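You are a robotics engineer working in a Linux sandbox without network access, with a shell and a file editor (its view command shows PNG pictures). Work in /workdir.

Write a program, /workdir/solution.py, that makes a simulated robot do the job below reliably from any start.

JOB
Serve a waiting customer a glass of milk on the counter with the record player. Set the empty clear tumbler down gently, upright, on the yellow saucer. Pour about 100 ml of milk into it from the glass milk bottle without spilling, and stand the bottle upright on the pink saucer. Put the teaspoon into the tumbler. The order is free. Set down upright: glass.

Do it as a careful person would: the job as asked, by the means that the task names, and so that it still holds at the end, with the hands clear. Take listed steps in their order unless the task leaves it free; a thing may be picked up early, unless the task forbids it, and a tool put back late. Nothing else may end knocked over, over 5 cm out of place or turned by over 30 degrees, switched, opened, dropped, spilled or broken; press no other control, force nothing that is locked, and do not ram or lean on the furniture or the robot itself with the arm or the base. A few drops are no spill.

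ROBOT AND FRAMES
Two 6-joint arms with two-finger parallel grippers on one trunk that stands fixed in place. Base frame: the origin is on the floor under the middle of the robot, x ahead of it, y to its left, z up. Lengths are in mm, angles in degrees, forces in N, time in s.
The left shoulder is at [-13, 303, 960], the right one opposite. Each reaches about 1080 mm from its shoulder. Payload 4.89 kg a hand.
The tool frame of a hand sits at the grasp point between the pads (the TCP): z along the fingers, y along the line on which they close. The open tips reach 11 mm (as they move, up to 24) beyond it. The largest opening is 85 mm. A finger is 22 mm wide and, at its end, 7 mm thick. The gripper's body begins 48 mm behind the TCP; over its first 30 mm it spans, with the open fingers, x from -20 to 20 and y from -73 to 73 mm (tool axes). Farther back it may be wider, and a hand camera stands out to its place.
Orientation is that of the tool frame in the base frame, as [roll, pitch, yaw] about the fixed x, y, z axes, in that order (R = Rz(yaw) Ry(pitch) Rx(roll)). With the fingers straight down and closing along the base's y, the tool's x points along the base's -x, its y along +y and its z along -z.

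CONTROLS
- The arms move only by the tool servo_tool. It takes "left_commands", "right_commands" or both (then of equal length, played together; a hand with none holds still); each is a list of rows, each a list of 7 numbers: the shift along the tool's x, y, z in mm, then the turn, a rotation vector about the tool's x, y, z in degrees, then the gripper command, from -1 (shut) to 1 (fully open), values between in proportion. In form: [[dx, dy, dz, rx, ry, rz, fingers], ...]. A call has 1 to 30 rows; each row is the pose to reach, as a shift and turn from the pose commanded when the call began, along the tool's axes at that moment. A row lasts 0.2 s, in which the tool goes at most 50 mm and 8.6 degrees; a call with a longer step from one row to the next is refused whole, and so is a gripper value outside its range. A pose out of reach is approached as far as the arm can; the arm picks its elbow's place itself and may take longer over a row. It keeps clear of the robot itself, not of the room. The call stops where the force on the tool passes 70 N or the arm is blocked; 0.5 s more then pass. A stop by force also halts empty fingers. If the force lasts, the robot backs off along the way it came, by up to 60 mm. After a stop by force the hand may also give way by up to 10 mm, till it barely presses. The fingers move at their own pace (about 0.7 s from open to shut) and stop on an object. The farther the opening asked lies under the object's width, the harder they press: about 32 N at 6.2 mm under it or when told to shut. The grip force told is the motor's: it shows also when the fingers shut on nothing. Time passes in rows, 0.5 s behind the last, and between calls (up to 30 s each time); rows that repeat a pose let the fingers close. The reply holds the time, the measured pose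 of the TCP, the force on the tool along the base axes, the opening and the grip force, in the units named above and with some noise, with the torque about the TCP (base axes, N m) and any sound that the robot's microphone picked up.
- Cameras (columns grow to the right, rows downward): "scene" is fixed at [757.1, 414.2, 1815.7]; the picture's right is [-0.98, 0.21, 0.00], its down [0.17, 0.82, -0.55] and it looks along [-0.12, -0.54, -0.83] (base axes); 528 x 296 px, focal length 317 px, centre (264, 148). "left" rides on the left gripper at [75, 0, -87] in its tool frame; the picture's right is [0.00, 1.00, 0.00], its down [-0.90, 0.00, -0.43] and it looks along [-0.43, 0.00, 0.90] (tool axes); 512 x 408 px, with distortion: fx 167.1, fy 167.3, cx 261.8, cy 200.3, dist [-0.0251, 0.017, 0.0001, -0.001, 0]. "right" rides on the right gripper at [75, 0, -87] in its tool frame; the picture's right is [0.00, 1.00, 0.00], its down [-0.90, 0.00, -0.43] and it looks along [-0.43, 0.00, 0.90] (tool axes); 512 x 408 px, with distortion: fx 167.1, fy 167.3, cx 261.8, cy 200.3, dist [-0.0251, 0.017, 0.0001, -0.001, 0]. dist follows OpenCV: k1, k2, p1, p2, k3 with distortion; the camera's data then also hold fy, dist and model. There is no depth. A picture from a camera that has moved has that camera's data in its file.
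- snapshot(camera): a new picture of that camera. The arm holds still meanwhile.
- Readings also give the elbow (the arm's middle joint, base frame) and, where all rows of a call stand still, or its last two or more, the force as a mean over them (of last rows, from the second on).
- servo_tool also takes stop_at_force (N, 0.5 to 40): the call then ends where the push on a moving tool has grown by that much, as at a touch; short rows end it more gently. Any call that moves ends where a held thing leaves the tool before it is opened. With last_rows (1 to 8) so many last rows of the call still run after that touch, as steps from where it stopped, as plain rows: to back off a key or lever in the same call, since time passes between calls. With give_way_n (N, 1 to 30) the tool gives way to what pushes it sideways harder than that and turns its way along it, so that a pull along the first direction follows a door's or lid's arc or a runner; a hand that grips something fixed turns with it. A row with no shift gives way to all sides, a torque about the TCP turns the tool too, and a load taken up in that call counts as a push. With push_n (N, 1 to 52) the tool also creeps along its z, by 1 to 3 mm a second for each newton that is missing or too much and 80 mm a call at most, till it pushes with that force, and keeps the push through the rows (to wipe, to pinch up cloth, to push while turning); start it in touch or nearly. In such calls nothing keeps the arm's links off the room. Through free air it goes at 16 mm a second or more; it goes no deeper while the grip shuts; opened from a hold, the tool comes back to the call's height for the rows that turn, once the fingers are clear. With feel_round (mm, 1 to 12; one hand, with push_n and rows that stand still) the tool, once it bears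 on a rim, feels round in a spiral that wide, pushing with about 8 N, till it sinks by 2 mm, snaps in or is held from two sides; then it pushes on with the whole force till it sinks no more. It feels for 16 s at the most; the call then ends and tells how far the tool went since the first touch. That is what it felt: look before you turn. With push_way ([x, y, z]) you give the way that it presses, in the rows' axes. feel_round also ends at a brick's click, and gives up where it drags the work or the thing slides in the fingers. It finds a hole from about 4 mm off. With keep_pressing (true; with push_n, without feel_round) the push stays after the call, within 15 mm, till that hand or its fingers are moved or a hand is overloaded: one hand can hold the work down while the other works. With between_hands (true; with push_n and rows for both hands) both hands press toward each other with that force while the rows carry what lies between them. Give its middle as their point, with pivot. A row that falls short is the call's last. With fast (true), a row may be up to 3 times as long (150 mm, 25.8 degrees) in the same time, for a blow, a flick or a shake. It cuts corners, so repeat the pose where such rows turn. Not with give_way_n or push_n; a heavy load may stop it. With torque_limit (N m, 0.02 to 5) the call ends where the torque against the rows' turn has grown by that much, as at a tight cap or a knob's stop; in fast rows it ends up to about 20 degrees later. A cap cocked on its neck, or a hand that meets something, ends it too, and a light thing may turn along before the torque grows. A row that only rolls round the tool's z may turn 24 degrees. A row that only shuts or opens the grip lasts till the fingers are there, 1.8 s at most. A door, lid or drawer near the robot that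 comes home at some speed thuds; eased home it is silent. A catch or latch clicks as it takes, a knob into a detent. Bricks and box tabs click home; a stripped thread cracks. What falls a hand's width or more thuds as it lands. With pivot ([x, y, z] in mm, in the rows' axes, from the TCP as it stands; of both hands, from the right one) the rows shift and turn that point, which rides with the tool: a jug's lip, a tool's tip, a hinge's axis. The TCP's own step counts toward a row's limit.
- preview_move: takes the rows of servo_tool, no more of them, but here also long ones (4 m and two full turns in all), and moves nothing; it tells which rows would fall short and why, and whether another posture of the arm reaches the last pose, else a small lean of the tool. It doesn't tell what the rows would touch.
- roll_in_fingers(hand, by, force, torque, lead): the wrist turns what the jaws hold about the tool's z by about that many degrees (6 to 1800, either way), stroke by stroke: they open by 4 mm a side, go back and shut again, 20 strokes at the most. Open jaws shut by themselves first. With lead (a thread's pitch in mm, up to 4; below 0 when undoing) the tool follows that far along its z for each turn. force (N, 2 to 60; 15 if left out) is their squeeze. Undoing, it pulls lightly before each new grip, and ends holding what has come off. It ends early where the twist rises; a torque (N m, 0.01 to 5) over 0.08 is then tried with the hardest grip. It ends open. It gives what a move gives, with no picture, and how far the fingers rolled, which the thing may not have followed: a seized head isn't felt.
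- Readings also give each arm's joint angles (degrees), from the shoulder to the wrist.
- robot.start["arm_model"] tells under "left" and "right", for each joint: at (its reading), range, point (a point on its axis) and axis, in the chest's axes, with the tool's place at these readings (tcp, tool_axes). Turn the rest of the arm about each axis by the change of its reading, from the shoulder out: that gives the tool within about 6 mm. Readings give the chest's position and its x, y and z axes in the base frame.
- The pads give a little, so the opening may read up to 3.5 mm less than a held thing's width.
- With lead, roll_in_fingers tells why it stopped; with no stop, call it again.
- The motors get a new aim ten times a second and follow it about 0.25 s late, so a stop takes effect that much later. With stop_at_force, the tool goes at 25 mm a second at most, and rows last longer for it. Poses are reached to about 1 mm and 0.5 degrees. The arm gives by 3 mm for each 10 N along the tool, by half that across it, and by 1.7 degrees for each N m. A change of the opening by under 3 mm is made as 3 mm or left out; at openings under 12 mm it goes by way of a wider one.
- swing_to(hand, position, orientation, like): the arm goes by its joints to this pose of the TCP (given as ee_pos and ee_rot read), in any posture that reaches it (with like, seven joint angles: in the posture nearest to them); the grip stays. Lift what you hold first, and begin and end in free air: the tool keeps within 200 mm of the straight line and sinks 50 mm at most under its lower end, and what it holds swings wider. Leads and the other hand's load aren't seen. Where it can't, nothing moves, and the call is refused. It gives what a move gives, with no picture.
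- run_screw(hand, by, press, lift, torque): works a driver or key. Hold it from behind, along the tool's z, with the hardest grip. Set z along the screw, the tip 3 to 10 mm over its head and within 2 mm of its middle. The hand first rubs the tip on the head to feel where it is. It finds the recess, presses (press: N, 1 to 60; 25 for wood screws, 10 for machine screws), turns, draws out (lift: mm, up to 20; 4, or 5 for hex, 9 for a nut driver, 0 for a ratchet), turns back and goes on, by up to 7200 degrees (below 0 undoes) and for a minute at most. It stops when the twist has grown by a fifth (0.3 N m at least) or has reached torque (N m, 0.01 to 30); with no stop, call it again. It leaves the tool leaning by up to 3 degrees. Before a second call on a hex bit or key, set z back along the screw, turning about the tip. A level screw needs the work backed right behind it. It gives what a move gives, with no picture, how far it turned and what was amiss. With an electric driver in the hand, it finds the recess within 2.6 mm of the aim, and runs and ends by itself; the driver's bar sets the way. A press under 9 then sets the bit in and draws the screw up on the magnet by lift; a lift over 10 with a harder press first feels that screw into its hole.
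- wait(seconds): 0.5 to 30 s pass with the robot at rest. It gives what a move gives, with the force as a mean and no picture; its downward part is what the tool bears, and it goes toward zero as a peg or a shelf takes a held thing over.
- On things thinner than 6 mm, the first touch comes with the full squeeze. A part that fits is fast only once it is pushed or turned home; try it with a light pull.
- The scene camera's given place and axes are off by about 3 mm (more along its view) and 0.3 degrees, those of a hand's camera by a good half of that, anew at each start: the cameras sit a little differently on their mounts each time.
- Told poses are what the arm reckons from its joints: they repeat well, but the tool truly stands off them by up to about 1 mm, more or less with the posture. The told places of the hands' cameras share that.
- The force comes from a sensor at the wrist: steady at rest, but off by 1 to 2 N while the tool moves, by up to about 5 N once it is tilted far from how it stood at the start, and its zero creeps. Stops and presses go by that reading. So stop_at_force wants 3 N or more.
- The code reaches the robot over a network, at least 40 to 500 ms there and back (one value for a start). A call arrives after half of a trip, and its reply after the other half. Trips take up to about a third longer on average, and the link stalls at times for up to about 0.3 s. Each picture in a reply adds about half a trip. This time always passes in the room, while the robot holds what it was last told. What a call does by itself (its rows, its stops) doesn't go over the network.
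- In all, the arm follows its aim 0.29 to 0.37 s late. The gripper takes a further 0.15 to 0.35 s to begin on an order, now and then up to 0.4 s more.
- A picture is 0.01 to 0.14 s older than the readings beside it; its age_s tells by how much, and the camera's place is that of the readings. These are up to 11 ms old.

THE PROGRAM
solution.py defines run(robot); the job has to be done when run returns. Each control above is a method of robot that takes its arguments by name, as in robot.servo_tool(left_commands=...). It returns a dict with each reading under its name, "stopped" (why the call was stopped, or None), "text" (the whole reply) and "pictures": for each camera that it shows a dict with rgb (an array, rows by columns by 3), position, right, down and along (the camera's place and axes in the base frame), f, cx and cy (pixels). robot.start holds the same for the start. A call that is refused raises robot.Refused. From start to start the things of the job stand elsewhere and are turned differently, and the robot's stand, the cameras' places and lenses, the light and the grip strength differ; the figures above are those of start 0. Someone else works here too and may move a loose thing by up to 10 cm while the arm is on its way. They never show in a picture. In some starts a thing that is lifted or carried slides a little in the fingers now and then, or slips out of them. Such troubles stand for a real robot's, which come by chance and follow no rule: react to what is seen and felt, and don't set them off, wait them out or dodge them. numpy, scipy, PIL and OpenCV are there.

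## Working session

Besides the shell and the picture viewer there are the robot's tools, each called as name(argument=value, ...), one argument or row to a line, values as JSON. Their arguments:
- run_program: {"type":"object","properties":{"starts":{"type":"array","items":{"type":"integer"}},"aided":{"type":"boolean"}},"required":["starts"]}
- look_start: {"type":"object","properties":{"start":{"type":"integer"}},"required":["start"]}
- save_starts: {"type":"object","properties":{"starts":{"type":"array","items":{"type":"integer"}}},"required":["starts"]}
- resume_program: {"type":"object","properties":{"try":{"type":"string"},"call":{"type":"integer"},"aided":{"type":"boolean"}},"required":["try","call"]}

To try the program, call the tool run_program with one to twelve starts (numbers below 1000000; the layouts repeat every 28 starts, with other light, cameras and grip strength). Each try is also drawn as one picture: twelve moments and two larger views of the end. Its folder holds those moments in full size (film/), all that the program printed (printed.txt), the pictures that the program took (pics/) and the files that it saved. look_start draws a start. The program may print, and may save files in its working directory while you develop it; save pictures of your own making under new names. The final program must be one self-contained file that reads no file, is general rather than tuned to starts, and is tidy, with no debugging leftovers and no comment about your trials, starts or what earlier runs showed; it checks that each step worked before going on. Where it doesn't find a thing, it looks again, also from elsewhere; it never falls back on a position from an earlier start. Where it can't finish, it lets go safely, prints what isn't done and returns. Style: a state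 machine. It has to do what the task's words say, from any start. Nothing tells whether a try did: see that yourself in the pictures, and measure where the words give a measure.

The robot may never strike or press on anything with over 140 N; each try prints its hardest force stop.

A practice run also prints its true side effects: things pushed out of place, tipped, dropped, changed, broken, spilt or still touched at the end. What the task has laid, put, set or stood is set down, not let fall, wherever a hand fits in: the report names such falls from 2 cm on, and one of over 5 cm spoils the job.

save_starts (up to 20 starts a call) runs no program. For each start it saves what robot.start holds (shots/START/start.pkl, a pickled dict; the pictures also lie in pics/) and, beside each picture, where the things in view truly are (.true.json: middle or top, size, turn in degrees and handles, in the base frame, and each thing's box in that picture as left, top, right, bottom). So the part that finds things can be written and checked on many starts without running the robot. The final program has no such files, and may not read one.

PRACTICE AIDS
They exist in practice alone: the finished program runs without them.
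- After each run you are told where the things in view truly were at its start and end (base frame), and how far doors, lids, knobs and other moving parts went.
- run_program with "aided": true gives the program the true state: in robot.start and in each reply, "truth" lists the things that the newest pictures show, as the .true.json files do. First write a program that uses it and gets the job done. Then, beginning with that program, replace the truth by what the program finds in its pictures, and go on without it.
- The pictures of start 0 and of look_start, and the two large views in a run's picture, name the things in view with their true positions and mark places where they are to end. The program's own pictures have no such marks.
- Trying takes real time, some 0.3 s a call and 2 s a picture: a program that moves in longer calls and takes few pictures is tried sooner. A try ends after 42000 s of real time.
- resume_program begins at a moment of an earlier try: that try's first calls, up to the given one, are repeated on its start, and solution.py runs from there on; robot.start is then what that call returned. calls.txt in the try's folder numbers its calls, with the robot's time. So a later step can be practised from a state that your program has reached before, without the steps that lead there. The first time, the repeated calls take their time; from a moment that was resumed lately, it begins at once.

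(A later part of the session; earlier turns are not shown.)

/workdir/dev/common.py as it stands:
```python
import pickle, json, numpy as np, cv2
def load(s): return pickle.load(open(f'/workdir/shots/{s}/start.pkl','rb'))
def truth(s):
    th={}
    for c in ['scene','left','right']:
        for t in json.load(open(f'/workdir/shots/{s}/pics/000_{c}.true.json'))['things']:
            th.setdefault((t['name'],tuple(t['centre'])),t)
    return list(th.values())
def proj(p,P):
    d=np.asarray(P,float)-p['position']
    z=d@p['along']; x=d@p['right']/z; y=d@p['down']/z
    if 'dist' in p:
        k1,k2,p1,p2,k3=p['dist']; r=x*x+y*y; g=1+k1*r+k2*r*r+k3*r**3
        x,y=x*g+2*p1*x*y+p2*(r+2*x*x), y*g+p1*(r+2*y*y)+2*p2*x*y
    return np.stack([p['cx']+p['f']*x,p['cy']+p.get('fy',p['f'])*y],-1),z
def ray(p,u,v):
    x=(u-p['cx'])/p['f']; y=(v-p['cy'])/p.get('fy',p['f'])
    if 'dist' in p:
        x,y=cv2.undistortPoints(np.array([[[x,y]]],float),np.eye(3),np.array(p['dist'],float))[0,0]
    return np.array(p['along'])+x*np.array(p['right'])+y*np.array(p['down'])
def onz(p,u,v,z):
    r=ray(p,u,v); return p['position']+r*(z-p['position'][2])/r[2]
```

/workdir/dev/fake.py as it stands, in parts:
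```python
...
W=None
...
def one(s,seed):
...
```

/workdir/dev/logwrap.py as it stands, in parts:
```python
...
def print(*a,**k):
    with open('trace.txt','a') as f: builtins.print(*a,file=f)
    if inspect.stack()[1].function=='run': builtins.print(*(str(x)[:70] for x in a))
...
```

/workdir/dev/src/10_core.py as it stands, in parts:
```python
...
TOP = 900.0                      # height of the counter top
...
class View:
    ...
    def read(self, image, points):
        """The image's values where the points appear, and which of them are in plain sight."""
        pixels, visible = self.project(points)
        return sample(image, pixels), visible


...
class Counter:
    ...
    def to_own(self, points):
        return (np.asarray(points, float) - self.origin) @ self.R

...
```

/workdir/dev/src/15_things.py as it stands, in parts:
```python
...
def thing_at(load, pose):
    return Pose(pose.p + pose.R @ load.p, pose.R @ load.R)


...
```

```bash
cd /workdir/dev; cat fake.py aid.py t_sp7.py; cat data.py | head -120; ls ../runs | tail -30
```

```text
# kinematic stand-in for the robot: tests planner and state machine without pictures
import sys,time,glob,pickle,traceback,warnings; warnings.simplefilter("ignore")
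from common import truth
for f in sorted(glob.glob('/workdir/dev/src/*.py')): exec(compile(open(f).read(),f,'exec'))
np.set_printoptions(precision=1,suppress=True,linewidth=200)
OFF={2:(50,0),3:(0,-50),4:(50,0),6:(0,50),11:(0,50),12:(50,-50),16:(0,-50),19:(50,0),21:(0,-50),22:(0,-50),23:(0,50),24:(0,-50),26:(50,-50),27:(50,0)}
def true_counter(s):
    s%=28
    if s==20: o=turn(UP,-45)@[560,370,0]; return Counter(o[0],o[1],-45)
    a=OFF.get(s,(0,0)); return Counter(560+a[0],70+a[1],0)
def true_things(s):
    th=truth(s%28); c=true_counter(s); g=lambda n:[t for t in th if t['name']==n]
    sa=sorted(g('saucer'),key=lambda t:c.to_own(t['centre'])[1]); sp=g('teaspoon')[0]; S=lambda t:standing(at(t['centre'],TOP))
    return {'glass':S(g('glass')[0]),'bottle':S(g('milk bottle')[0]),'yellow saucer':S(sa[0]),'pink saucer':S(sa[-1]),'spoon':lying(sp['centre'],sp['yaw']+180)}
class World:
    Refused=KeyError
    def __init__(w,s,seed):
        w.rng=np.random.default_rng(seed*100+s); w.c=true_counter(s); w.th=true_things(s); st=pickle.load(open(f'/workdir/shots/{s%28}/start.pkl','rb'))
        w.P={h:Pose(np.array(st[h+'_ee_pos'],float),Rotation.from_euler('xyz',st[h+'_ee_rot'],degrees=True).as_matrix()) for h in('left','right')}
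        w.post=1; w.open=85.; w.load=None; w.t=0; w.bottle=w.rng.uniform(250,330); w.milk=0; w.ev=[]; w.spoon_in=False; w.pics=0; w.worst=(99,'')
        w.mover=w.rng.choice(list(w.th)) if seed and w.rng.random()<.6 else None; w.slides=(w.rng.random()<.5)*2 if seed else 0
        w.start=w.reply(None); w.start['pictures']={k:None for k in('left','right','scene')}
    def reply(w,stop):
        r={'stopped':stop,'clock':w.t,'text':''}
        for h,P in w.P.items():
            r[h+'_ee_pos']=P.p; r[h+'_ee_rot']=Rotation.from_matrix(P.R).as_euler('xyz',degrees=True); r[h+'_grip_width']=w.open if h=='right' else 85; r[h+'_joint angles']=[0,0,0,0,0,90*(w.post if h=='right' else 1),solve_arm('right',*P,w.post)[0][5]]
        return r
    def move_thing(w,n):
        for _ in range(200):
            d=w.rng.uniform(60,100)*heading(w.rng.uniform(0,360)); T=shifted(w.th[n],d); ps=np.array(posts_of(n,T)); b=np.c_[ps[:,:2],np.full(len(ps),TOP+5),ps[:,2]]
            others=np.array([p for k,t in w.th.items() if k!=n for p in posts_of(k,t)],float)
            if all(w.c.bare(x[:3],x[3]+8) for x in b) and post_gaps(b,others).min()>10: w.th[n]=T; w.ev.append(f'moved {n} {d[:2]}'); return
    def servo_tool(w,left_commands=None,right_commands=None,stop_at_force=None):
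        h='left' if left_commands else 'right'; rows=np.array(left_commands or right_commands); O=w.P[h]; assert len(rows)<=30; w.t+=.7
        for row in rows:
            N=Pose(O.p+O.R@row[:3],O.R@Rotation.from_rotvec(row[3:6],degrees=True).as_matrix()); P=w.P[h]; w.t+=.2
            assert np.linalg.norm(N.p-P.p)<=50 and Rotation.from_matrix(P.R.T@N.R).magnitude()<=np.radians(8.6)
            if h=='left': w.P[h]=N; continue
            st=[f.name for f in traceback.extract_stack()[-6:-2]]
            if not solve_arm('right',*N,w.post)[1]: w.ev.append(f'UNREACHABLE {st}')
            if stop_at_force and N.p[2]<P.p[2]:
                if w.load and w.load.name!='spoon':
                    f=thing_at(w.load,N).p
                    if f[2]<resting(w.load.name,f[None,:2],w.th)[0][0,2]: return w.reply('touch')
                elif N.R[2,2]<-.99 and N.p[2]<TOP+23.5: return w.reply('touch')
            w.P[h]=N; want=(row[6]+1)*42.5
            if w.load and want>w.open+3:
                T=thing_at(w.load,N); n=w.load.name; w.load=None
                if n=='spoon' and apart(T.p,w.th['glass'].p)<25: w.spoon_in=True
                elif n=='spoon': w.th[n]=lying(middle_of(T),bearing(T.R[:,2]))
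                else: f,a=resting(n,T.p[None,:2],w.th); w.th[n]=standing(f[0],a[0])
            if not w.load:
                if want==0 and w.open>0:
                    for n in('glass','bottle','spoon'):
                        if n in w.th:
                            L=holding(n,w.th[n],N); s=-L.p@L.R[:,2]
                            if np.linalg.norm(L.p+s*L.R[:,2])<22 and 0<s<180: w.load=centred(L); del w.th[n]; want=9 if n=='spoon' else 2*float(radius_of(n,s))-1
                            if w.load and n=='spoon' and w.load.name==n and SWIVEL: p,R=slid(w.load,np.array([[0,0,SWIVEL]])); w.load=Load(n,p[0],R[0])
                w.open=want
            if TOPPLE and not w.toppled and w.load and w.load.name=='glass' and 'carry_over' in [f.name for f in traceback.extract_stack()]:
                w.toppled=True; c0=thing_at(w.load,N).p; w.load=None; w.open=0
                while True:
                    pl=np.r_[c0[:2]+w.rng.normal(size=2)*80,w.rng.uniform(0,360)]; T=Pose(fallen(pl[None])[0][0],aim(pl[2],-3.2)); ps=np.array(posts_of('glass',T)); b=np.c_[ps[:,:2],np.full(2,TOP+5),ps[:,2]]
                    others=np.array([p for k,t in w.th.items() for p in posts_of(k,t)],float)
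                    if all(w.c.bare(x[:3],36) for x in b) and post_gaps(b,others).min()>-8: break
                w.th['glass']=T; w.ev.append(f'toppled {w.c.to_own(at(pl,0))[:2]} {pl[2]:.0f}'); return w.reply('left the tool')
            if w.mover in w.th and np.linalg.norm(w.th[w.mover].p+45*UP-N.p)<170: w.move_thing(w.mover); w.mover=None
            if w.load and w.slides and w.load.name!='spoon' and not stop_at_force and w.rng.random()<.012 and thing_at(w.load,N).R[2,2]>.5:
                w.slides-=1; m=np.array([[min(w.rng.uniform(5,25 if w.load.name=='glass' else 45),max(0,thing_at(w.load,N).p[2]-TOP-15)),0,w.rng.normal()*3]]); p,R=slid(w.load,m); w.load=Load(w.load.name,p[0],R[0]); w.ev.append(f'slide {w.load.name} {m[0]} in {st[-3:]}')
            if w.load and w.load.name=='bottle':
                T=thing_at(w.load,N); k=kept_at(max(5,np.degrees(np.arccos(min(1,T.R[2,2])))))
                if k<w.bottle: w.milk+=w.bottle-k; w.bottle=k
            if not stop_at_force and not {'put_down','take','place_spoon'}&set(st[-3:]) and 'tip' not in st:
                r=Space(w.c,w.th,'right',w.post,w.open,w.load).room([N])[0]; w.worst=min(w.worst,(round(r,1),str(st[-3:])))
        return w.reply(None)
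    def swing_to(w,hand,position,like,orientation):
        w.P[hand]=Pose(np.array(position),Rotation.from_euler('xyz',orientation,degrees=True).as_matrix()); w.post=1 if like[5]>0 else -1; w.t+=4; return w.reply(None)
    def wait(w,seconds): w.t+=seconds; return w.reply(None)
W=None
import os; TOPPLE=os.environ.get('TOPPLE'); World.toppled=False; SWIVEL=float(os.environ.get('SWIVEL',0))
def _round(name,views,counter,things,near=None,milk=0): return shifted(W.th[name],W.rng.normal(size=3)*[1,1,0]) if name in W.th and not lies(W.th[name]) else None
find_fallen_glass=lambda v,c,b=None:W.th['glass'] if 'glass' in W.th and lies(W.th['glass']) else None
def _slide(load,view,pose):
    r=least_squares(lambda m:np.r_[slid(load,m[None])[0][0]-W.load.p,50*(slid(load,m[None])[1][0][:,2]-W.load.R[:,2])],[0,0,0.]); return r.x+W.rng.normal(size=3)*.7
from scipy.optimize import least_squares
find_round=_round; find_spoon=lambda v,c,near=None:W.th.get('spoon'); find_slide=_slide; handle_shows=lambda v,g:W.spoon_in
milk_in=lambda n,v,t:((W.bottle+W.rng.normal()*15)*(W.rng.random()<.8) if n=='bottle' else W.milk*(W.milk>15)) or None
milk_edge=lambda n,v,f,a,lv:.3*np.exp(-((ml_up_to('glass',lv)-W.milk+EBB_ML)/8)**2)
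find_counter=lambda v:W.c; refine_counter=lambda v,c,a,b:c; camera_shift=lambda v,p:np.zeros(3)
Job.view=lambda s,c,p:None
def _look(s,*c): W.pics+=len(c); return [None]*len(c)
Job.look=_look
def one(s,seed):
    global W,print
    W=World(s,seed); j=Job(W); out=[]; t=time.time(); print=lambda *a:out.append(' '.join(map(str,a)))
    tip=j.tip; j.tip=lambda pour,*a:(out.append('pour %d/%d hid %.2f'%(pour.yaw,pour.side,j.space().hidden(j.right.pose,j.things['glass']))),tip(pour,*a))
    take=j.take; j.take=lambda n,p:(out.append(p.__name__[:-7]),take(n,p))
    fa=j.find_again; j.find_again=lambda n,v,**k:(out.append('sp hid %.2f'%j.space().hidden(j.right.pose,j.things['glass'])) if j.load and j.load.name=='spoon' and j.space().hidden(j.right.pose,j.things['glass'])>.1 else 0,fa(n,v,**k))[1]
    try: j.run()
    except Exception: out.append(traceback.format_exc())
    del print
    ok=not j.not_done() and W.spoon_in
    print(s,seed,'OK ' if ok else 'FAIL','t%d p%d cpu%d'%(W.t,W.pics,time.time()-t),'ml %.0f'%W.milk,W.worst if W.worst[0]<3 else W.worst[0],'|',' / '.join(o for o in out if not o.startswith('Served')),'|',*W.ev[:4],flush=True)
    return j
if __name__=='__main__':
    for seed in eval(sys.argv[1]):
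        for s in eval(sys.argv[2]): one(s,seed)

_sure=sure
def sure(what,score,share=1.0):
    ok=_sure(what,score,share)
    if what=='rising milk': return ok
    print('    score',what,round(float(score),2),share if share!=1 else '','' if ok else 'REJECTED'); return ok
TRUE_NAMES={'glass':'glass','bottle':'milk bottle','spoon':'teaspoon'}
class Aided(Job):
    def truth(s,name,near):
        for n,k,r in s.robot.log[::-1][:8]:
            if n in ('snapshot','start') and 'truth' in r:
                th=sorted([t for t in r['truth'] if t['name']==TRUE_NAMES.get(name,'saucer')],key=lambda t:apart(t['centre'],near))
                if th: return th[0]
    def say(s,*a): print('[%d %s %.0fs]'%(len(s.robot.log)-1,s.robot.calls,s.right.reply['clock']),*a,flush=True)
    def err(s,name):
        T=s.things[name]; p=middle_of(T) if name=='spoon' else T.p; t=s.truth(name,p)
        return '%s %s'%(name,p.round(0))+(' err %s'%(p-t['centre'])[:2].round(1) if t else '')
    def look(s,*cams):
        s.robot.note('look',dict(state=[f.function for f in inspect.stack()[1:7]],things={k:tuple(v) for k,v in s.things.items()},load=tuple(s.load) if s.load else None,
            as_taken=tuple(s.as_taken) if s.as_taken else None,milk=s.milk,counter=(*s.counter.origin[:2],s.counter.yaw) if s.counter else None,right=s.right.reply,left=s.left.reply))
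        return Job.look(s,*cams)
    def find_again(s,name,views,**k):
        off=Job.find_again(s,name,views,**k); s.say('  again off %.1f'%off,s.err(name)); return off
    def see_load(s,view):
        off=Job.see_load(s,view); T=thing_at(s.load,s.right.pose); c=T.p+{'glass':45,'bottle':87.5,'spoon':70}[s.load.name]*T.R[:,2]; t=s.truth(s.load.name,c)
        s.say('  load',s.load.name,'slide',s.slide.round(1),'w',s.right.opening,'err %s'%(s.right.pose.R.T@(c-t['centre'])).round(1) if t else ''); return off
    def see_level(s,view):
        b=s.milk; Job.see_level(s,view); s.say('  level milk %.1f -> %.1f full %s kept %.1f'%(b,s.milk,s.full,s.kept))
    def tip(s,pour,content):
        s.say('  tip',pour,content); return Job.tip(s,pour,content)
_upd=Gauge.update
def _update(g,v,glass,b):
    _upd(g,v,glass,b); print('      gauge reckoned %.0f total %.0f best %.0f %.2f'%(g.total-b,g.total,g.totals[g.evidence.argmax()],g.evidence.max()))
Gauge.update=_update
def _traced(n):
    def state(s):
        s.say(n.upper()); r=getattr(Job,n)(s)
        if n=='survey': s.say('  counter',s.counter.origin.round(1),round(s.counter.yaw,2),' | '.join(s.err(k) for k in s.things))
        return r
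    state.__name__=n; return state
for _n in 'find_room survey take_glass place_glass take_bottle pour place_bottle take_spoon place_spoon check_spoon recover let_go finish'.split(): setattr(Aided,_n,_traced(_n))
def run(robot):
    np.set_printoptions(suppress=True,linewidth=200)
    resumed='scene' not in (robot.start.get('pictures') or {})
    robot=Logged(robot)
    if resumed:
        r=robot.servo_tool(right_commands=[[0,0,0,0,0,0,1]]); pics={c:robot.snapshot(camera=c)['pictures'][c] for c in ('left','right','scene')}
        robot.start={**r,'pictures':pics}; robot.log[0]=('start',{},robot.start)
    robot.job=Aided(robot); robot.job.setbacks=int(resumed)
    try: robot.job.run()
    finally: robot.save()
from data import *
np.set_printoptions(precision=1,suppress=True,linewidth=200)
S=[]
for r in runs():
    for l in looks(r):
        j=l.job()
        if not (j.load and j.load.name=='spoon') or not j.holds(): continue
        base=j.as_taken or centred(j.load); P=j.right.pose; q=P.R.T@(np.array(l.truth['spoon']['centre'])-P.p)
        v=l.views()[0]; v.cache={}
        S.append(dict(r=r,i=l.i,st=l.state[0],base=tuple(base),P=tuple(P),q=q,w=j.right.opening,pic={**l.pics[0][1],'position':v.eye},free=v.free[::4,::4].copy()))
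pickle.dump(S,open('sp7.pkl','wb')); print(len(S))
seen=set()
for s in S:
    b=Load(*s['base']); m=middle_of(Pose(b.p,b.R)); d=s['q']-[0,0,m[2]]
    ds,an=np.hypot(d[0],d[2])-m[0],np.degrees(np.arctan2(d[2],d[0]))
    key=(s['r'],round(ds/2),round(an/4))
    if (abs(ds)>4 or abs(an)>5 or s['w']<6) and key not in seen: print(s['r'],s['i'],s['st'][:4],'w',s['w'],'slide %.1f ang %.1f y %.1f'%(ds,an,d[1])); seen.add(key)
import pickle,glob,os,re,sys,time
for f in sorted(glob.glob('/workdir/dev/src/*.py')): exec(open(f).read())
OFF={2:(50,0),3:(0,-50),4:(50,0),6:(0,50),11:(0,50),12:(50,-50),16:(0,-50),19:(50,0),21:(0,-50),22:(0,-50),23:(0,50),24:(0,-50),26:(50,-50),27:(50,0)}
def true_counter(s):
    s%=28
    if s==20: o=turn(UP,-45)@[560,370,0]; return Counter(o[0],o[1],-45)
    a=OFF.get(s,(0,0)); return Counter(560+a[0],70+a[1],0)
class Fake:
    Refused=RuntimeError
    def __init__(s,st): s.start=st
NAMES={'glass':'glass','milk bottle':'bottle','teaspoon':'spoon'}
def runs(pat='*'):
    return [os.path.basename(os.path.dirname(p)).replace('start','') for p in sorted(glob.glob(f'/workdir/runs/{pat}/log.pkl')) if int(os.path.basename(os.path.dirname(p))[:3])>=6]
class Look:
    def job(s):
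        j=Job(Fake(s.start)); j.right.reply=s.note['right']; j.left.reply=s.note['left']; j.counter=s.counter
        j.things={k:Pose(*v) for k,v in s.note['things'].items()}; j.load=Load(*s.note['load']) if s.note['load'] else None
        j.right.camera_shift,j.left.camera_shift=s.shifts
        if s.note.get('as_taken'): j.as_taken=Load(*s.note['as_taken'])
        j.milk=s.note.get('milk',0)
        return j
    def views(s):
        j=s.job(); return [j.view(c,p) for c,p in s.pics]
    def pose(s,n):
        t=s.truth.get(n)
        if t is None: return None
        return lying(t['centre'],t['yaw']+180) if n=='spoon' else standing(at(t['centre'],t['foot_top_z'][0]))
def looks(run):
    log=pickle.loads(b''.join(open(p,'rb').read() for p in sorted(glob.glob(f'/workdir/runs/{run.replace("_","_start")}/log.pkl*')))); s=int(run.split('_')[1]); c=true_counter(s); out=[]; tr={}
    j=Job(Fake(log[0][2])); shifts=[camera_shift(j.view(h.name,log[0][2]['pictures'][h.name]),h.pose) for h in (j.right,j.left)]
    for i,(n,k,r) in enumerate(log):
        if n=='note':
            if k['tag']!='look': continue
            L=Look(); L.run=run; L.i=i+1; L.note=r; L.state=[x for x in r['state'] if x not in('run','look','<module>','state')]; L.pics=[]; L.counter=c; L.start=log[0][2]; L.truth=tr; L.shifts=shifts; out.append(L); continue
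        for t in r.get('truth',[]):
            if t['name'] in NAMES: tr={**tr,NAMES[t['name']]:t}
            if t['name']=='saucer':
                near=[x for x in SAUCERS if x in tr and apart(tr[x]['centre'],t['centre'])<110]; near.sort(key=lambda x:apart(tr[x]['centre'],t['centre']))
                tr={**tr,(near[0] if near else 'pink saucer' if c.to_own(t['centre'])[1]>-50 else 'yellow saucer'):t}
        if n=='snapshot' and out: out[-1].pics.append((k['camera'],r['pictures'][k['camera']])); out[-1].truth=tr
    return out
def survey(run):
    ls=looks(run); o=[]
    for l in ls:
        if l.state[0]!='survey': break
        o.append(l)
    return [v for l in o for v in l.views()],o[-1]
def vis(v,sc=1.0):
    im=np.clip(v.rgb[:,:,::-1]*(160/np.percentile(v.rgb,80)),0,255).astype(np.uint8)
    return cv2.resize(im,None,fx=sc,fy=sc,interpolation=cv2.INTER_CUBIC)
def dots(im,v,P,col,sc=1.0):
    for u in (v.project(np.reshape(P,(-1,3)))[0]+.5)*sc-.5:
        if 0<=u[0]<im.shape[1]-1 and 0<=u[1]<im.shape[0]-1: im[int(round(u[1])),int(round(u[0]))]=col
def sheet(ims,n,path='/workdir/dev/a.png'):
    h=max(i.shape[0] for i in ims); w=max(i.shape[1] for i in ims)
    ims=[np.pad(i,((0,h-i.shape[0]),(0,w-i.shape[1]),(0,0))) for i in ims]
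    while len(ims)%n: ims.append(ims[0]*0)
    cv2.imwrite(path,np.vstack([np.hstack(ims[i:i+n]) for i in range(0,len(ims),n)]))
def label(im,t): cv2.putText(im,t,(4,14),0,0.45,(0,255,0),1); return im
SCORES=[]
_sure=sure
def sure(what,score,share=1.0):
    SCORES.append(score); return _sure(what,score,share)
012_start23
012_start24
012_start25
012_start26
012_start27
013_start8
014_start0
014_start1
014_start14
014_start16
014_start17
014_start18
014_start2
014_start22
014_start24
014_start3
014_start4
014_start8
015_start31
015_start33
015_start34
015_start35
015_start36
015_start37
015_start38
015_start39
015_start40
015_start42
015_start48
015_start50
```

```bash
cd /workdir/runs; grep -l "spoon isn't in the hand\|left the tool\|leaves the tool\|has left" */printed.txt */trace.txt 2>/dev/null | head -30; grep -H "take_spoon:\|place_spoon:\|check_spoon:" */printed.txt */trace.txt 2>/dev/null | awk -F: '{k=$1 $2 $3; if(!(k in s)){s[k]=1; print}}' | cut -c1-220
```

```text
007_start1/printed.txt
007_start2/printed.txt
008_start4/printed.txt
008_start8/printed.txt
010_start18/printed.txt
010_start22/printed.txt
010_start8/printed.txt
012_start16/printed.txt
012_start17/printed.txt
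012_start24/printed.txt
014_start1/printed.txt
014_start16/printed.txt
014_start2/printed.txt
014_start22/printed.txt
014_start8/printed.txt
015_start39/trace.txt
015_start42/trace.txt
015_start48/trace.txt
007_start1/printed.txt:take_spoon: the spoon isn't in the hand
007_start2/printed.txt:take_spoon: the spoon isn't in the hand
008_start4/printed.txt:take_spoon: a move was stopped: stopped in row 5 (right hand): the held thing left the tool; the commanded pose is now the measured one
010_start18/printed.txt:take_spoon: the spoon isn't in the hand
010_start22/printed.txt:take_spoon: the spoon isn't in the hand
010_start22/printed.txt:take_spoon: a move was stopped: stopped in row 5 (right hand): the held thing left the tool; the commanded pose is now the measured one
010_start5/printed.txt:take_spoon: the spoon has slid in the fingers
012_start16/printed.txt:take_spoon: the spoon has slid in the fingers
012_start16/printed.txt:take_spoon: a move was stopped: stopped in row 8 (right hand): the held thing left the tool; the commanded pose is now the measured one
012_start17/printed.txt:place_spoon: a move was stopped: stopped in row 15 (right hand): the held thing left the tool; the commanded pose is now the measured one
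012_start17/printed.txt:take_spoon: the spoon has slid in the fingers
012_start24/printed.txt:take_spoon: the spoon isn't in the hand
012_start24/printed.txt:take_spoon: the spoon has slid in the fingers
012_start24/printed.txt:take_spoon: a move was stopped: stopped in row 4 (right hand): the held thing left the tool; the commanded pose is now the measured one
014_start1/printed.txt:take_spoon: the spoon isn't in the hand
014_start16/printed.txt:take_spoon: a move was stopped: stopped in row 5 (right hand): the held thing left the tool; the commanded pose is now the measured one
014_start22/printed.txt:take_spoon: the spoon isn't in the hand
014_start4/printed.txt:take_spoon: it found no way there; nothing moved
015_start31/printed.txt:place_spoon: the spoon doesn't keep still in the fingers
015_start39/printed.txt:place_spoon: a move was stopped: stopped in row 12 (right hand): the h
015_start39/printed.txt:take_spoon: there is no room to grasp the spoon
015_start42/printed.txt:take_spoon: a move was stopped: stopped in row 4 (right hand): the hel
015_start42/printed.txt:place_spoon: the spoon has slid in the fingers
015_start31/trace.txt:place_spoon: the spoon doesn't keep still in the fingers
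015_start39/trace.txt:place_spoon: a move was stopped: stopped in row 12 (right hand): the held thing left the tool; the commanded pose is now the measured one
015_start39/trace.txt:take_spoon: there is no room to grasp the spoon
015_start42/trace.txt:take_spoon: a move was stopped: stopped in row 4 (right hand): the held thing left the tool; the commanded pose is now the measured one
015_start42/trace.txt:place_spoon: the spoon has slid in the fingers
```

```bash
cd /workdir/runs/015_start39; ls; grep -n "TAKE_SPOON" -A22 trace.txt | head -70 | cut -c1-220; sed -n 150,176p calls.txt | cut -c1-200
```

```text
calls.txt
film
film.png
log.pkl
log.pkl.1
log.pkl.2
pics
printed.txt
solution.py
trace.txt
137:[187 143 309s] TAKE_SPOON
138-    score spoon 1.26  
139-[195 150 330s]   again off 1.4 spoon [ 654. -139.  906.] err [-0.7  0.4]
140-  INHAND 200 341.9 spoon [43.5 -0.2 17.4] 0 9.3 ['take', 'take_spoon', 'state']
141-    score held spoon 0.81  
142-[204 158 348s]   load spoon slide [-2.7 -0.1  2.5] w 9.3 err [-2.   0.4 -0.6]
143-[204 158 348s] PLACE_SPOON
144-  STOP 205 stopped in row 12 (right hand): the held thing left the tool; the commanded pose is now the measured one ['travel', 'face_with_spoon', 'place_spoon', 'state']
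145-  INHAND 205 353.0 spoon [149.  -20.4  60.2] 0 0.0 ['travel', 'face_with_spoon', 'place_spoon', 'state']
146-place_spoon: a move was stopped: stopped in row 12 (right hand): the held thing left the tool; the commanded pose is now the measured one
147-[205 159 353s] RECOVER
148-  MOVED 206 354.9 spoon [645. -91. 911.] [639. -91. 908.] 176 [631.5, -75.5, 1071.7] ['set_opening', 'withdraw', 'recover', 'state']
149-[208 162 359s] SURVEY
150-    score yellow saucer 1.16 0.62 
151-    score pink saucer 1.2 0.62 
152-    score bottle 1.23  
153-    score fallen glass 0.88  REJECTED
154-    score glass 1.99  
155-    score spoon 1.01  
156-[224 173 372s]   counter [560.7 122.9   0. ] -0.3 yellow saucer [645.  14. 900.] err [-2.7 -0.3] | pink saucer [642. 216. 900.] err [-0.9 -0. ] | glass [648.  15. 905.] err [-1.2 -0.2] | bottle [641. 215. 907.] err [
157:[224 173 372s] TAKE_SPOON
158-take_spoon: there is no room to grasp the spoon
159-[224 173 372s] RECOVER
160-[226 175 393s] SURVEY
161-    score yellow saucer 1.11 0.62 
162-    score pink saucer 1.15 0.62 
163-    score bottle 1.33  
164-    score fallen glass 0.94  REJECTED
165-    score glass 2.08  
166-    score spoon 0.96  
167-[242 186 405s]   counter [560.7 122.9   0. ] -0.3 yellow saucer [646.  14. 900.] err [-2.  -0.2] | pink saucer [640. 214. 900.] err [-3.2 -1.5] | glass [648.  15. 905.] err [-1.5 -0.3] | bottle [639. 213. 907.] err [
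168:[242 186 405s] TAKE_SPOON
169-take_spoon: there is no room to grasp the spoon
170-[242 186 405s] RECOVER
171-[244 188 426s] SURVEY
172-    score yellow saucer 1.14 0.62 
173-    score pink saucer 1.33 0.62 
174-    score bottle 1.54  
175-    score fallen glass 0.96  REJECTED
176-    score glass 2.09  
177-    score spoon 0.92  
178-[260 199 438s]   counter [560.7 122.9   0. ] -0.3 yellow saucer [646.  13. 900.] err [-2.  -0.8] | pink saucer [642. 216. 900.] err [-1.2 -0.4] | glass [647.  13. 905.] err [-2.2 -1.7] | bottle [640. 215. 907.] err [
179:[260 199 438s] TAKE_SPOON
180-take_spoon: there is no room to grasp the spoon
181-[260 199 438s] RECOVER
182-[262 201 459s] SURVEY
183-    score yellow saucer 1.16 0.62 
184-    score pink saucer 1.22 0.62 
185-    score bottle 1.31  
186-    score fallen glass 0.85  REJECTED
187-    score glass 2.02  
188-    score spoon 1.0  
189-[278 212 471s]   counter [560.7 122.9   0. ] -0.3 yellow saucer [645.  14. 900.] err [-2.9 -0.3] | pink saucer [640. 217. 900.] err [-2.7  0.5] | glass [648.  15. 905.] err [-1.2 -0.3] | bottle [640. 215. 907.] err [
190:[278 212 471s] TAKE_SPOON
191-take_spoon: there is no room to grasp the spoon
192-[278 212 471s] RECOVER
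193-[280 214 492s] SURVEY
194-    score yellow saucer 1.12 0.62 
195-    score pink saucer 1.2 0.62 
196-    score bottle 1.35  
197-    score fallen glass 0.95  REJECTED
198-    score glass 2.08  
199-    score spoon 0.98  
200-[296 225 504s]   counter [560.7 122.9   0. ] -0.3 yellow saucer [646.  14. 900.] err [-2.  0.] | pink saucer [642. 213. 900.] err [-1.3 -2.8] | glass [648.  14. 905.] err [-1.5 -0.9] | bottle [639. 212. 907.] err [-3
201:[296 225 504s] TAKE_SPOON
202-take_spoon: there is no room to grasp the spoon
203-[296 225 504s] RECOVER
204-[298 227 525s] SURVEY
205-    score yellow saucer 1.14 0.62 
206-    score pink saucer 1.33 0.62 
150 330.2 s snapshot
151 332.1 s servo_tool
152 334.2 s servo_tool
153 338.2 s servo_tool
154 340.0 s servo_tool
155 341.9 s servo_tool
156 344.9 s servo_tool
157 348.5 s servo_tool
158 348.8 s snapshot
159 353.0 s servo_tool
160 354.9 s servo_tool
161 357.1 s servo_tool
162 358.7 s servo_tool
163 360.8 s servo_tool
164 363.6 s servo_tool
165 363.9 s snapshot
166 366.4 s servo_tool
167 366.8 s snapshot
168 369.1 s servo_tool
169 369.4 s snapshot
170 371.7 s servo_tool
171 372.1 s snapshot
172 372.6 s snapshot
173 373.1 s snapshot
174 391.3 s servo_tool
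175 392.7 s servo_tool
176 393.9 s servo_tool
```

```bash
cd /workdir/runs; for r in 007_start1 007_start2 008_start4 010_start18 010_start22 012_start16 012_start17 012_start24 014_start1 014_start16 014_start22 015_start42; do f=$r/trace.txt; [ -f $f ] || f=$r/printed.txt; echo == $r; sed -n '/TAKE_SPOON/,$p' $f | grep -E "STOP|INHAND|MOVED|_spoon:|again.*spoon" | cut -c1-170 | head -16; done
```

```text
== 007_start1
== 007_start2
== 008_start4
== 010_start18
[91 74 161s]   again off 3.8 spoon [ 837. -234.  906.] err [ 2.  -2.8]
  MOVED 93 164.9 spoon [ 835. -231.  907.] [ 765. -221.  907.] 13 [803.8, -204.7, 947.5] ['take', 'take_spoon', 'state']
take_spoon: the spoon isn't in the hand
[121 98 210s]   again off 3.6 spoon [ 767. -224.  906.] err [ 2.  -2.6]
  INHAND 126 221.2 spoon [40.6 -0.5 17.2] 0 8.8 ['take', 'take_spoon', 'state']
  INHAND 134 241.7 spoon [39.4  2.5 17.9] 0 2.9 ['feel_toward', 'place_spoon', 'state']
  INHAND 135 243.1 spoon [41.5  2.1 24.1] 0 29.9 ['set_opening', 'place_spoon', 'state']
== 010_start22
[94 76 158s]   again off 3.2 spoon [ 615. -405.  906.] err [0.8 0.2]
  MOVED 96 161.1 spoon [ 614. -405.  907.] [ 650. -326.  907.] 18 [594.4, -365.1, 948.0] ['take', 'take_spoon', 'state']
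take_spoon: the spoon isn't in the hand
[124 100 206s]   again off 4.5 spoon [ 651. -327.  906.] err [ 1.  -0.9]
[127 102 208s]   again off 1.4 spoon [ 652. -328.  906.] err [ 2.  -1.9]
  STOP 132 stopped in row 5 (right hand): the held thing left the tool; the commanded pose is now the measured one ['take', 'take_spoon', 'state']
  INHAND 132 218.6 spoon [ 32.5 -32.7  44.8] 0 0.0 ['take', 'take_spoon', 'state']
take_spoon: a move was stopped: stopped in row 5 (right hand): the held thing left the tool; the commanded pose is now the measured one
[158 127 259s]   again off 5.1 spoon [ 673. -311.  906.] err [ 4.1 -4.9]
[161 129 261s]   again off 1.4 spoon [ 674. -310.  906.] err [ 5.1 -3.9]
  INHAND 166 271.6 spoon [37.9  0.6 17.2] 0 8.8 ['take', 'take_spoon', 'state']
  INHAND 175 293.2 spoon [43.8 -0.5 23.3] 0 29.5 ['set_opening', 'place_spoon', 'state']
== 012_start16
[131 100 209s]   again off 1.4 spoon [ 596. -248.  906.] err [-0.3 -1.8]
  INHAND 136 221.7 spoon [45.7  0.3 16.4] 0 9.2 ['take', 'take_spoon', 'state']
take_spoon: the spoon has slid in the fingers
[165 127 266s]   again off 3.2 spoon [ 598. -250.  906.] err [ 1.7 -3.8]
  INHAND 170 277.7 spoon [48.1 -0.2 17.2] 0 9.2 ['take', 'take_spoon', 'state']
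  STOP 173 stopped in row 8 (right hand): the held thing left the tool; the commanded pose is now the measured one ['rise_and_unwind', 'take_spoon', 'state']
  INHAND 173 280.9 spoon [-47.3 -18.6 217.8] 0 0.0 ['rise_and_unwind', 'take_spoon', 'state']
take_spoon: a move was stopped: stopped in row 8 (right hand): the held thing left the tool; the commanded pose is now the measured one
[199 154 320s]   again off 1.4 spoon [ 611. -346.  906.] err [-0.5 -1.8]
  INHAND 204 332.3 spoon [44.4  1.4 16. ] 0 8.7 ['take', 'take_spoon', 'state']
take_spoon: the spoon has slid in the fingers
[233 181 375s]   again off 3.8 spoon [ 611. -348.  906.] err [ 0.5 -2.8]
  INHAND 238 387.6 spoon [41.8  0.3 34.9] 0 9.2 ['take', 'take_spoon', 'state']
take_spoon: the spoon has slid in the fingers
  INHAND 241 390.8 spoon [45.2  1.1 18.6] 0 8.7 ['feel_toward', 'put_back', 'recover', 'state']
  MOVED 242 392.7 spoon [ 611. -346.  907.] [ 612. -342.  908.] 176 [645.4, -375.2, 925.6] ['set_opening', 'withdraw', 'recover', 'state']
== 012_start17
[128 98 179s]   again off 1.4 spoon [ 618. -439.  906.] err [ 2.6 -2.2]
  INHAND 133 189.3 spoon [46.1  0.1 17.3] 0 9.3 ['take', 'take_spoon', 'state']
  STOP 137 stopped in row 15 (right hand): the held thing left the tool; the commanded pose is now the measured one ['travel', 'place_spoon', 'state']
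  INHAND 137 197.2 spoon [145.4 -53.8  85.7] 0 0.0 ['travel', 'place_spoon', 'state']
place_spoon: a move was stopped: stopped in row 15 (right hand): the held thing left the tool; the commanded pose is now the measured one
[162 125 228s]   again off 5.5 spoon [ 666. -245.  906.] err [2.2 1.6]
[165 127 230s]   again off 1.4 spoon [ 665. -246.  906.] err [1.2 0.6]
  INHAND 170 240.5 spoon [44.7  0.3 16.5] 0 9.0 ['take', 'take_spoon', 'state']
take_spoon: the spoon has slid in the fingers
[199 154 277s]   again off 5.1 spoon [ 664. -247.  906.] err [ 0.2 -0.4]
[202 156 279s]   again off 1.4 spoon [ 665. -246.  906.] err [1.2 0.6]
  INHAND 207 289.2 spoon [45.3 -1.1 16.4] 0 9.0 ['take', 'take_spoon', 'state']
take_spoon: the spoon has slid in the fingers
[236 183 325s]   again off 5.1 spoon [ 664. -247.  906.] err [-0.8 -0.4]
[239 185 327s]   again off 1.4 spoon [ 665. -246.  906.] err [0.2 0.6]
  INHAND 244 337.3 spoon [45.9 -0.6 16. ] 0 9.0 ['take', 'take_spoon', 'state']
== 012_start24
[133 102 176s]   again off 1.4 spoon [ 632. -370.  906.] err [-0.6 -0.4]
  MOVED 135 178.7 spoon [ 633. -370.  907.] [ 602. -311.  907.] 18 [622.9, -327.9, 948.3] ['take', 'take_spoon', 'state']
  MOVED 137 182.2 spoon [ 602. -311.  907.] [ 606. -310.  907.] 13 [622.8, -327.9, 937.2] ['set_opening', 'take', 'take_spoon', 'state']
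take_spoon: the spoon isn't in the hand
[163 126 219s]   again off 3.2 spoon [ 604. -312.  906.] err [ 0.4 -1.4]
  INHAND 168 228.8 spoon [43.  -3.  21.2] 0 2.2 ['take', 'take_spoon', 'state']
take_spoon: the spoon has slid in the fingers
  MOVED 172 232.7 spoon [ 605. -311.  911.] [ 615. -307.  907.] 18 [593.4, -270.4, 932.0] ['set_opening', 'withdraw', 'recover', 'state']
[197 153 268s]   again off 1.4 spoon [ 614. -308.  906.] err [-0.6 -1.4]
  MOVED 201 277.1 spoon [ 615. -307.  907.] [ 617. -307.  911.] 91 [597.2, -267.9, 925.8] ['set_opening', 'take', 'take_spoon', 'state']
  INHAND 202 278.8 spoon [43.2 -1.9 15.4] 0 3.3 ['take', 'take_spoon', 'state']
take_spoon: the spoon has slid in the fingers
  MOVED 206 282.6 spoon [ 617. -306.  911.] [ 628. -300.  907.] 13 [597.5, -268.0, 926.5] ['set_opening', 'withdraw', 'recover', 'state']
[231 180 320s]   again off 3.2 spoon [ 628. -302.  906.] err [ 0.4 -2.4]
  STOP 236 stopped in row 4 (right hand): the held thing left the tool; the commanded pose is now the measured one ['take', 'take_spoon', 'state']
  INHAND 236 329.3 spoon [41.2 18.2 38.3] 0 0.0 ['take', 'take_spoon', 'state']
== 014_start1
[209 162 346s]   again off 4.9 spoon [ 675. -194.  906.] err [3.3 1.3]
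[212 164 348s]   again off 3.2 spoon [ 672. -195.  906.] err [0.3 0.3]
  MOVED 214 352.0 spoon [ 672. -195.  907.] [ 762. -163.  907.] 0 [628.3, -202.0, 947.9] ['take', 'take_spoon', 'state']
  MOVED 215 355.8 spoon [ 762. -163.  907.] [ 766. -162.  907.] 0 [628.7, -202.0, 923.6] ['feel_toward', 'take', 'take_spoon', 'state']
take_spoon: the spoon isn't in the hand
[243 189 412s]   again off 3.2 spoon [ 765. -161.  906.] err [-0.9  1. ]
  MOVED 247 422.1 spoon [ 766. -162.  907.] [ 764. -156.  910.] 9 [722.1, -168.2, 924.7] ['set_opening', 'take', 'take_spoon', 'state']
  INHAND 248 424.0 spoon [43.8  2.5 18.1] 0 3.1 ['take', 'take_spoon', 'state']
  INHAND 261 452.7 spoon [44.4  1.4 26.4] 0 30.0 ['set_opening', 'place_spoon', 'state']
== 014_start16
[172 132 283s]   again off 1.4 spoon [ 596. -248.  906.] err [-0.3 -1.7]
  INHAND 177 295.1 spoon [45.8  0.1 17.4] 0 9.2 ['take', 'take_spoon', 'state']
  STOP 178 stopped in row 5 (right hand): the held thing left the tool; the commanded pose is now the measured one ['travel', 'rise_and_unwind', 'take', 'take_spoon']
  INHAND 178 296.9 spoon [ 16.8  -4.5 136.8] 0 0.0 ['travel', 'rise_and_unwind', 'take', 'take_spoon']
take_spoon: a move was stopped: stopped in row 5 (right hand): the held thing left the tool; the commanded pose is now the measured one
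[203 157 345s]   again off 1.4 spoon [ 592. -280.  906.] err [-1.4 -2.6]
  INHAND 208 356.8 spoon [45.7  0.6 17.2] 0 9.2 ['take', 'take_spoon', 'state']
  INHAND 217 378.9 spoon [45.5 -1.1 14.6] 0 2.8 ['feel_toward', 'place_spoon', 'state']
  INHAND 218 380.8 spoon [47.7 -2.1 15.1] 0 30.0 ['set_opening', 'place_spoon', 'state']
== 014_start22
[169 131 253s]   again off 3.2 spoon [ 615. -404.  906.] err [0.5 0.5]
  MOVED 171 256.9 spoon [ 614. -405.  907.] [ 625. -458.  907.] 4 [595.2, -365.3, 947.9] ['take', 'take_spoon', 'state']
take_spoon: the spoon isn't in the hand
[200 156 314s]   again off 3.2 spoon [ 626. -460.  906.] err [ 2.4 -2.5]
  INHAND 205 324.6 spoon [41.5  0.5 17.3] 0 8.8 ['take', 'take_spoon', 'state']
  INHAND 214 347.1 spoon [40.2 -2.2 14.1] 0 2.8 ['feel_toward', 'place_spoon', 'state']
== 015_start42
[185 144 275s]   again off 3.2 spoon [ 684. -266.  906.] err [2.7 0.4]
  INHAND 190 285.0 spoon [46.5 -0.3 17.7] 0 9.2 ['take', 'take_spoon', 'state']
  STOP 191 stopped in row 4 (right hand): the held thing left the tool; the commanded pose is now the measured one ['travel', 'rise_and_unwind', 'take', 'take_spoon']
  INHAND 191 286.3 spoon [ 33.4  -0.5 108.1] 0 0.0 ['travel', 'rise_and_unwind', 'take', 'take_spoon']
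take_spoon: a move was stopped: stopped in row 4 (right hand): the held thing left the tool; the commanded pose is now the measured one
[216 169 326s]   again off 7.3 spoon [ 688. -270.  906.] err [1.7 0.4]
[219 171 328s]   again off 1.4 spoon [ 689. -271.  906.] err [ 2.7 -0.6]
  INHAND 224 338.1 spoon [46.9 -0.6 17.5] 0 3.6 ['take', 'take_spoon', 'state']
place_spoon: the spoon has slid in the fingers
  MOVED 236 360.3 spoon [ 687. -270.  911.] [ 690. -259.  907.] 13 [732.5, -279.0, 928.7] ['set_opening', 'withdraw', 'recover', 'state']
[260 204 398s]   again off 3.2 spoon [ 694. -260.  906.] err [ 3.7 -0.5]
  INHAND 265 408.4 spoon [47.7 -1.  17.4] 0 3.6 ['take', 'take_spoon', 'state']
  STOP 266 stopped in row 9 (right hand): the held thing left the tool; the commanded pose is now the measured one ['travel', 'rise_and_unwind', 'take', 'take_spoon']
  INHAND 266 410.7 spoon [ 23.2  27.3 206.6] 0 0.0 ['travel', 'rise_and_unwind', 'take', 'take_spoon']
take_spoon: a move was stopped: stopped in row 9 (right hand): the held thing left the tool; the commanded pose is now the measured one
[291 229 452s]   again off 7.5 spoon [ 718. -245.  906.] err [ 3.7 -2.5]
```

```bash
cd /workdir/dev; cp -r src src_bak_0103c; cat > t_edge.py <<'E'
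import sys; sys.argv=['x']
src=open('fake.py').read().replace("if __name__=='__main__':","if 0:").replace("            if w.mover in w.th and","            if w.load: TR.append((w.load.name,np.linalg.norm(N.p-P.p),*w.c.to_own(thing_at(w.load,N).p+70*thing_at(w.load,N).R[:,2]),thing_at(w.load,N).p[2]-TOP))\n            if w.mover in w.th and")
exec(src)
for s in range(28):
    TR=[]; import io,contextlib
    with contextlib.redirect_stdout(io.StringIO()): one(s,0)
    o=[]
    for n in('glass','bottle','spoon'):
        a=np.array([t[1:] for t in TR if t[0]==n]); o.append('%s len %4.0f off %3.0f minx %4.0f maxh %3.0f'%(n,a[:,0].sum(),a[a[:,1]<25,0].sum(),a[:,1].min(),a[:,4].max()))
    print(s,' | '.join(o),'ys',W.c.to_own(W.th['yellow saucer'].p)[:2],flush=True)
E
export OMP_NUM_THREADS=1 OPENBLAS_NUM_THREADS=1; time python t_edge.py
```

```text
0 glass len  610 off   0 minx   72 maxh  78 | bottle len 1246 off 398 minx   12 maxh 160 | spoon len  690 off  71 minx   14 maxh 207 ys [  72. -115.]
1 glass len  373 off   0 minx  198 maxh  78 | bottle len 1424 off   0 minx   97 maxh 122 | spoon len  620 off   0 minx   17 maxh 207 ys [ 197. -139.]
2 glass len  293 off   0 minx   82 maxh  78 | bottle len 1489 off 502 minx  -47 maxh 125 | spoon len  644 off  80 minx   -6 maxh 207 ys [  83. -159.]
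3 glass len  459 off   0 minx   82 maxh  78 | bottle len 1524 off 509 minx  -43 maxh 127 | spoon len  652 off   0 minx   57 maxh 207 ys [  84. -103.]
4 glass len  268 off   0 minx   83 maxh  78 | bottle len 2464 off 952 minx  -30 maxh 118 | spoon len  742 off 169 minx  -23 maxh 207 ys [  84. -213.]
5 glass len  307 off   0 minx  162 maxh  78 | bottle len 1358 off 224 minx    2 maxh 149 | spoon len  635 off  50 minx  -39 maxh 207 ys [ 163. -237.]
6 glass len  288 off   0 minx  121 maxh  78 | bottle len 1320 off 189 minx  -18 maxh 122 | spoon len  575 off   0 minx   99 maxh 207 ys [ 120. -120.]
7 glass len  299 off   0 minx  243 maxh  78 | bottle len 1182 off   0 minx   93 maxh 121 | spoon len  621 off   0 minx   48 maxh 207 ys [ 242. -156.]
8 glass len  258 off   0 minx  198 maxh  78 | bottle len 1989 off   0 minx   43 maxh 124 | spoon len  623 off   0 minx   55 maxh 207 ys [ 226. -186.]
9 glass len  221 off   0 minx  102 maxh  78 | bottle len 1210 off 272 minx  -33 maxh 138 | spoon len  566 off  13 minx   18 maxh 207 ys [ 104. -238.]
10 glass len  283 off   0 minx  116 maxh  78 | bottle len 1290 off 374 minx   -8 maxh 118 | spoon len  603 off  39 minx   -7 maxh 207 ys [ 116. -142.]
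11 glass len  502 off   0 minx   89 maxh  78 | bottle len 1333 off 426 minx  -18 maxh 126 | spoon len  619 off   0 minx   58 maxh 207 ys [  88. -106.]
12 glass len  273 off   0 minx  159 maxh  78 | bottle len  978 off   0 minx   59 maxh 125 | spoon len  668 off  16 minx   -5 maxh 207 ys [ 196. -148.]
13 glass len  307 off   0 minx  115 maxh  85 | bottle len 1263 off   0 minx   31 maxh 119 | spoon len  659 off 247 minx  -32 maxh 207 ys [ 173. -150.]
14 glass len  668 off   0 minx   28 maxh 208 | bottle len 1268 off 428 minx  -52 maxh 119 | spoon len  673 off   0 minx   56 maxh 207 ys [  80. -119.]
15 glass len  430 off   0 minx   72 maxh  78 | bottle len 1169 off 422 minx  -47 maxh 120 | spoon len  617 off   0 minx   54 maxh 207 ys [ 73. -83.]
16 glass len  359 off   0 minx  159 maxh  78 | bottle len 2134 off  40 minx   18 maxh 121 | spoon len  603 off  19 minx   -0 maxh 207 ys [ 158. -168.]
17 glass len  291 off   0 minx  110 maxh  78 | bottle len 1515 off 420 minx  -21 maxh 119 | spoon len  790 off   0 minx   26 maxh 207 ys [ 110. -165.]
18 glass len  414 off   0 minx  193 maxh  78 | bottle len 1329 off   0 minx   84 maxh 124 | spoon len  591 off   0 minx  158 maxh 207 ys [ 194. -161.]
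19 glass len  332 off   0 minx  100 maxh  78 | bottle len 1318 off 282 minx  -22 maxh 123 | spoon len  645 off   0 minx   67 maxh 207 ys [  99. -118.]
20 glass len  395 off   0 minx  212 maxh  78 | bottle len 1384 off   0 minx   42 maxh 138 | spoon len  690 off  35 minx  -13 maxh 207 ys [ 212.2 -149.4]
21 glass len  313 off   0 minx  223 maxh  78 | bottle len 1254 off   0 minx   65 maxh 119 | spoon len  723 off  37 minx  -17 maxh 207 ys [ 276. -165.]
22 glass len  234 off   0 minx  214 maxh  78 | bottle len  724 off   0 minx   82 maxh 124 | spoon len  630 off  31 minx  -16 maxh 207 ys [ 215. -302.]
23 glass len  334 off   0 minx   53 maxh  78 | bottle len 1426 off 498 minx -116 maxh 120 | spoon len  593 off  71 minx   -8 maxh 207 ys [  53. -148.]
24 glass len  273 off   0 minx   80 maxh  78 | bottle len 1341 off 438 minx  -46 maxh 124 | spoon len  656 off  56 minx   13 maxh 207 ys [  80. -112.]
25 glass len  328 off   0 minx  135 maxh  78 | bottle len 1302 off 214 minx  -22 maxh 126 | spoon len  630 off  37 minx   -7 maxh 207 ys [ 135. -102.]
26 glass len  295 off   0 minx   93 maxh  78 | bottle len 2053 off 419 minx  -18 maxh 123 | spoon len  641 off   0 minx   45 maxh 207 ys [  95. -133.]
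27 glass len  344 off   0 minx  121 maxh  78 | bottle len 1285 off 307 minx  -47 maxh 120 | spoon len  679 off 262 minx  -21 maxh 207 ys [120. -71.]
real	1m16.556s
user	1m14.500s
sys	0m1.274s
```

```bash
cd /workdir/runs; for d in 0*/; do f=$d/trace.txt; [ -f $f ] || f=$d/printed.txt; grep -H -A1 "STOP.*left the tool" $f 2>/dev/null | sed 's/stopped in//; s/(right hand): the held thing left the tool; the commanded pose is now the measured one//' | cut -c1-190; done | grep -v '^--'
```

```text
010_start22//printed.txt:  STOP 132  row 5  ['take', 'take_spoon', 'state']
010_start22//printed.txt-  INHAND 132 218.6 spoon [ 32.5 -32.7  44.8] 0 0.0 ['take', 'take_spoon', 'state']
010_start8//printed.txt:  STOP 32  row 5  ['travel', 'carry_over', 'put_on', 'place_glass']
010_start8//printed.txt-  INHAND 32 41.6 glass [112.5  20.7  13.3] 85.5 0.0 ['travel', 'carry_over', 'put_on', 'place_glass']
012_start16//printed.txt:  STOP 173  row 8  ['rise_and_unwind', 'take_spoon', 'state']
012_start16//printed.txt-  INHAND 173 280.9 spoon [-47.3 -18.6 217.8] 0 0.0 ['rise_and_unwind', 'take_spoon', 'state']
012_start17//printed.txt:  STOP 137  row 15  ['travel', 'place_spoon', 'state']
012_start17//printed.txt-  INHAND 137 197.2 spoon [145.4 -53.8  85.7] 0 0.0 ['travel', 'place_spoon', 'state']
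012_start24//printed.txt:  STOP 236  row 4  ['take', 'take_spoon', 'state']
012_start24//printed.txt-  INHAND 236 329.3 spoon [41.2 18.2 38.3] 0 0.0 ['take', 'take_spoon', 'state']
014_start16//printed.txt:  STOP 178  row 5  ['travel', 'rise_and_unwind', 'take', 'take_spoon']
014_start16//printed.txt-  INHAND 178 296.9 spoon [ 16.8  -4.5 136.8] 0 0.0 ['travel', 'rise_and_unwind', 'take', 'take_spoon']
014_start2//printed.txt:  STOP 54  row 7  ['travel', 'face_glass', 'pour', 'state']
014_start2//printed.txt-  INHAND 54 83.4 bottle [-53.8  -5.9  76.4] -0.3 33.2 ['travel', 'face_glass', 'pour', 'state']
014_start8//printed.txt:  STOP 32  row 7  ['travel', 'carry_over', 'put_back', 'recover']
014_start8//printed.txt-  INHAND 32 44.1 glass [ 47.6 -12.2  57.1] -0.8 25.5 ['travel', 'carry_over', 'put_back', 'recover']
014_start8//printed.txt:  STOP 135  row 5  ['travel', 'face_glass', 'pour', 'state']
014_start8//printed.txt-  INHAND 135 213.3 bottle [-65.9 -15.7  74. ] 3.9 21.8 ['travel', 'face_glass', 'pour', 'state']
015_start39//trace.txt:  STOP 28  row 6  ['travel', 'carry_over', 'put_on', 'place_glass']
015_start39//trace.txt-  INHAND 28 45.5 glass [22.2  8.4 92. ] 0.6 50.5 ['travel', 'carry_over', 'put_on', 'place_glass']
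015_start39//trace.txt:  STOP 84  row 7  ['travel', 'face_glass', 'pour', 'state']
015_start39//trace.txt-  INHAND 84 147.0 bottle [-57.2  -0.   75.4] -0.3 41.9 ['travel', 'face_glass', 'pour', 'state']
015_start39//trace.txt:  STOP 205  row 12  ['travel', 'face_with_spoon', 'place_spoon', 'state']
015_start39//trace.txt-  INHAND 205 353.0 spoon [149.  -20.4  60.2] 0 0.0 ['travel', 'face_with_spoon', 'place_spoon', 'state']
015_start42//trace.txt:  STOP 78  row 8  ['travel', 'carry_over', 'put_back', 'recover']
015_start42//trace.txt-  INHAND 78 113.6 bottle [-94.2 -20.1  40.7] 20.3 28.3 ['travel', 'carry_over', 'put_back', 'recover']
015_start42//trace.txt:  STOP 191  row 4  ['travel', 'rise_and_unwind', 'take', 'take_spoon']
015_start42//trace.txt-  INHAND 191 286.3 spoon [ 33.4  -0.5 108.1] 0 0.0 ['travel', 'rise_and_unwind', 'take', 'take_spoon']
015_start42//trace.txt:  STOP 266  row 9  ['travel', 'rise_and_unwind', 'take', 'take_spoon']
015_start42//trace.txt-  INHAND 266 410.7 spoon [ 23.2  27.3 206.6] 0 0.0 ['travel', 'rise_and_unwind', 'take', 'take_spoon']
015_start48//trace.txt:  STOP 28  row 5  ['travel', 'carry_over', 'put_on', 'place_glass']
015_start48//trace.txt-  INHAND 28 42.0 glass [38.2  2.6 94.8] -0.2 0.0 ['travel', 'carry_over', 'put_on', 'place_glass']
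```

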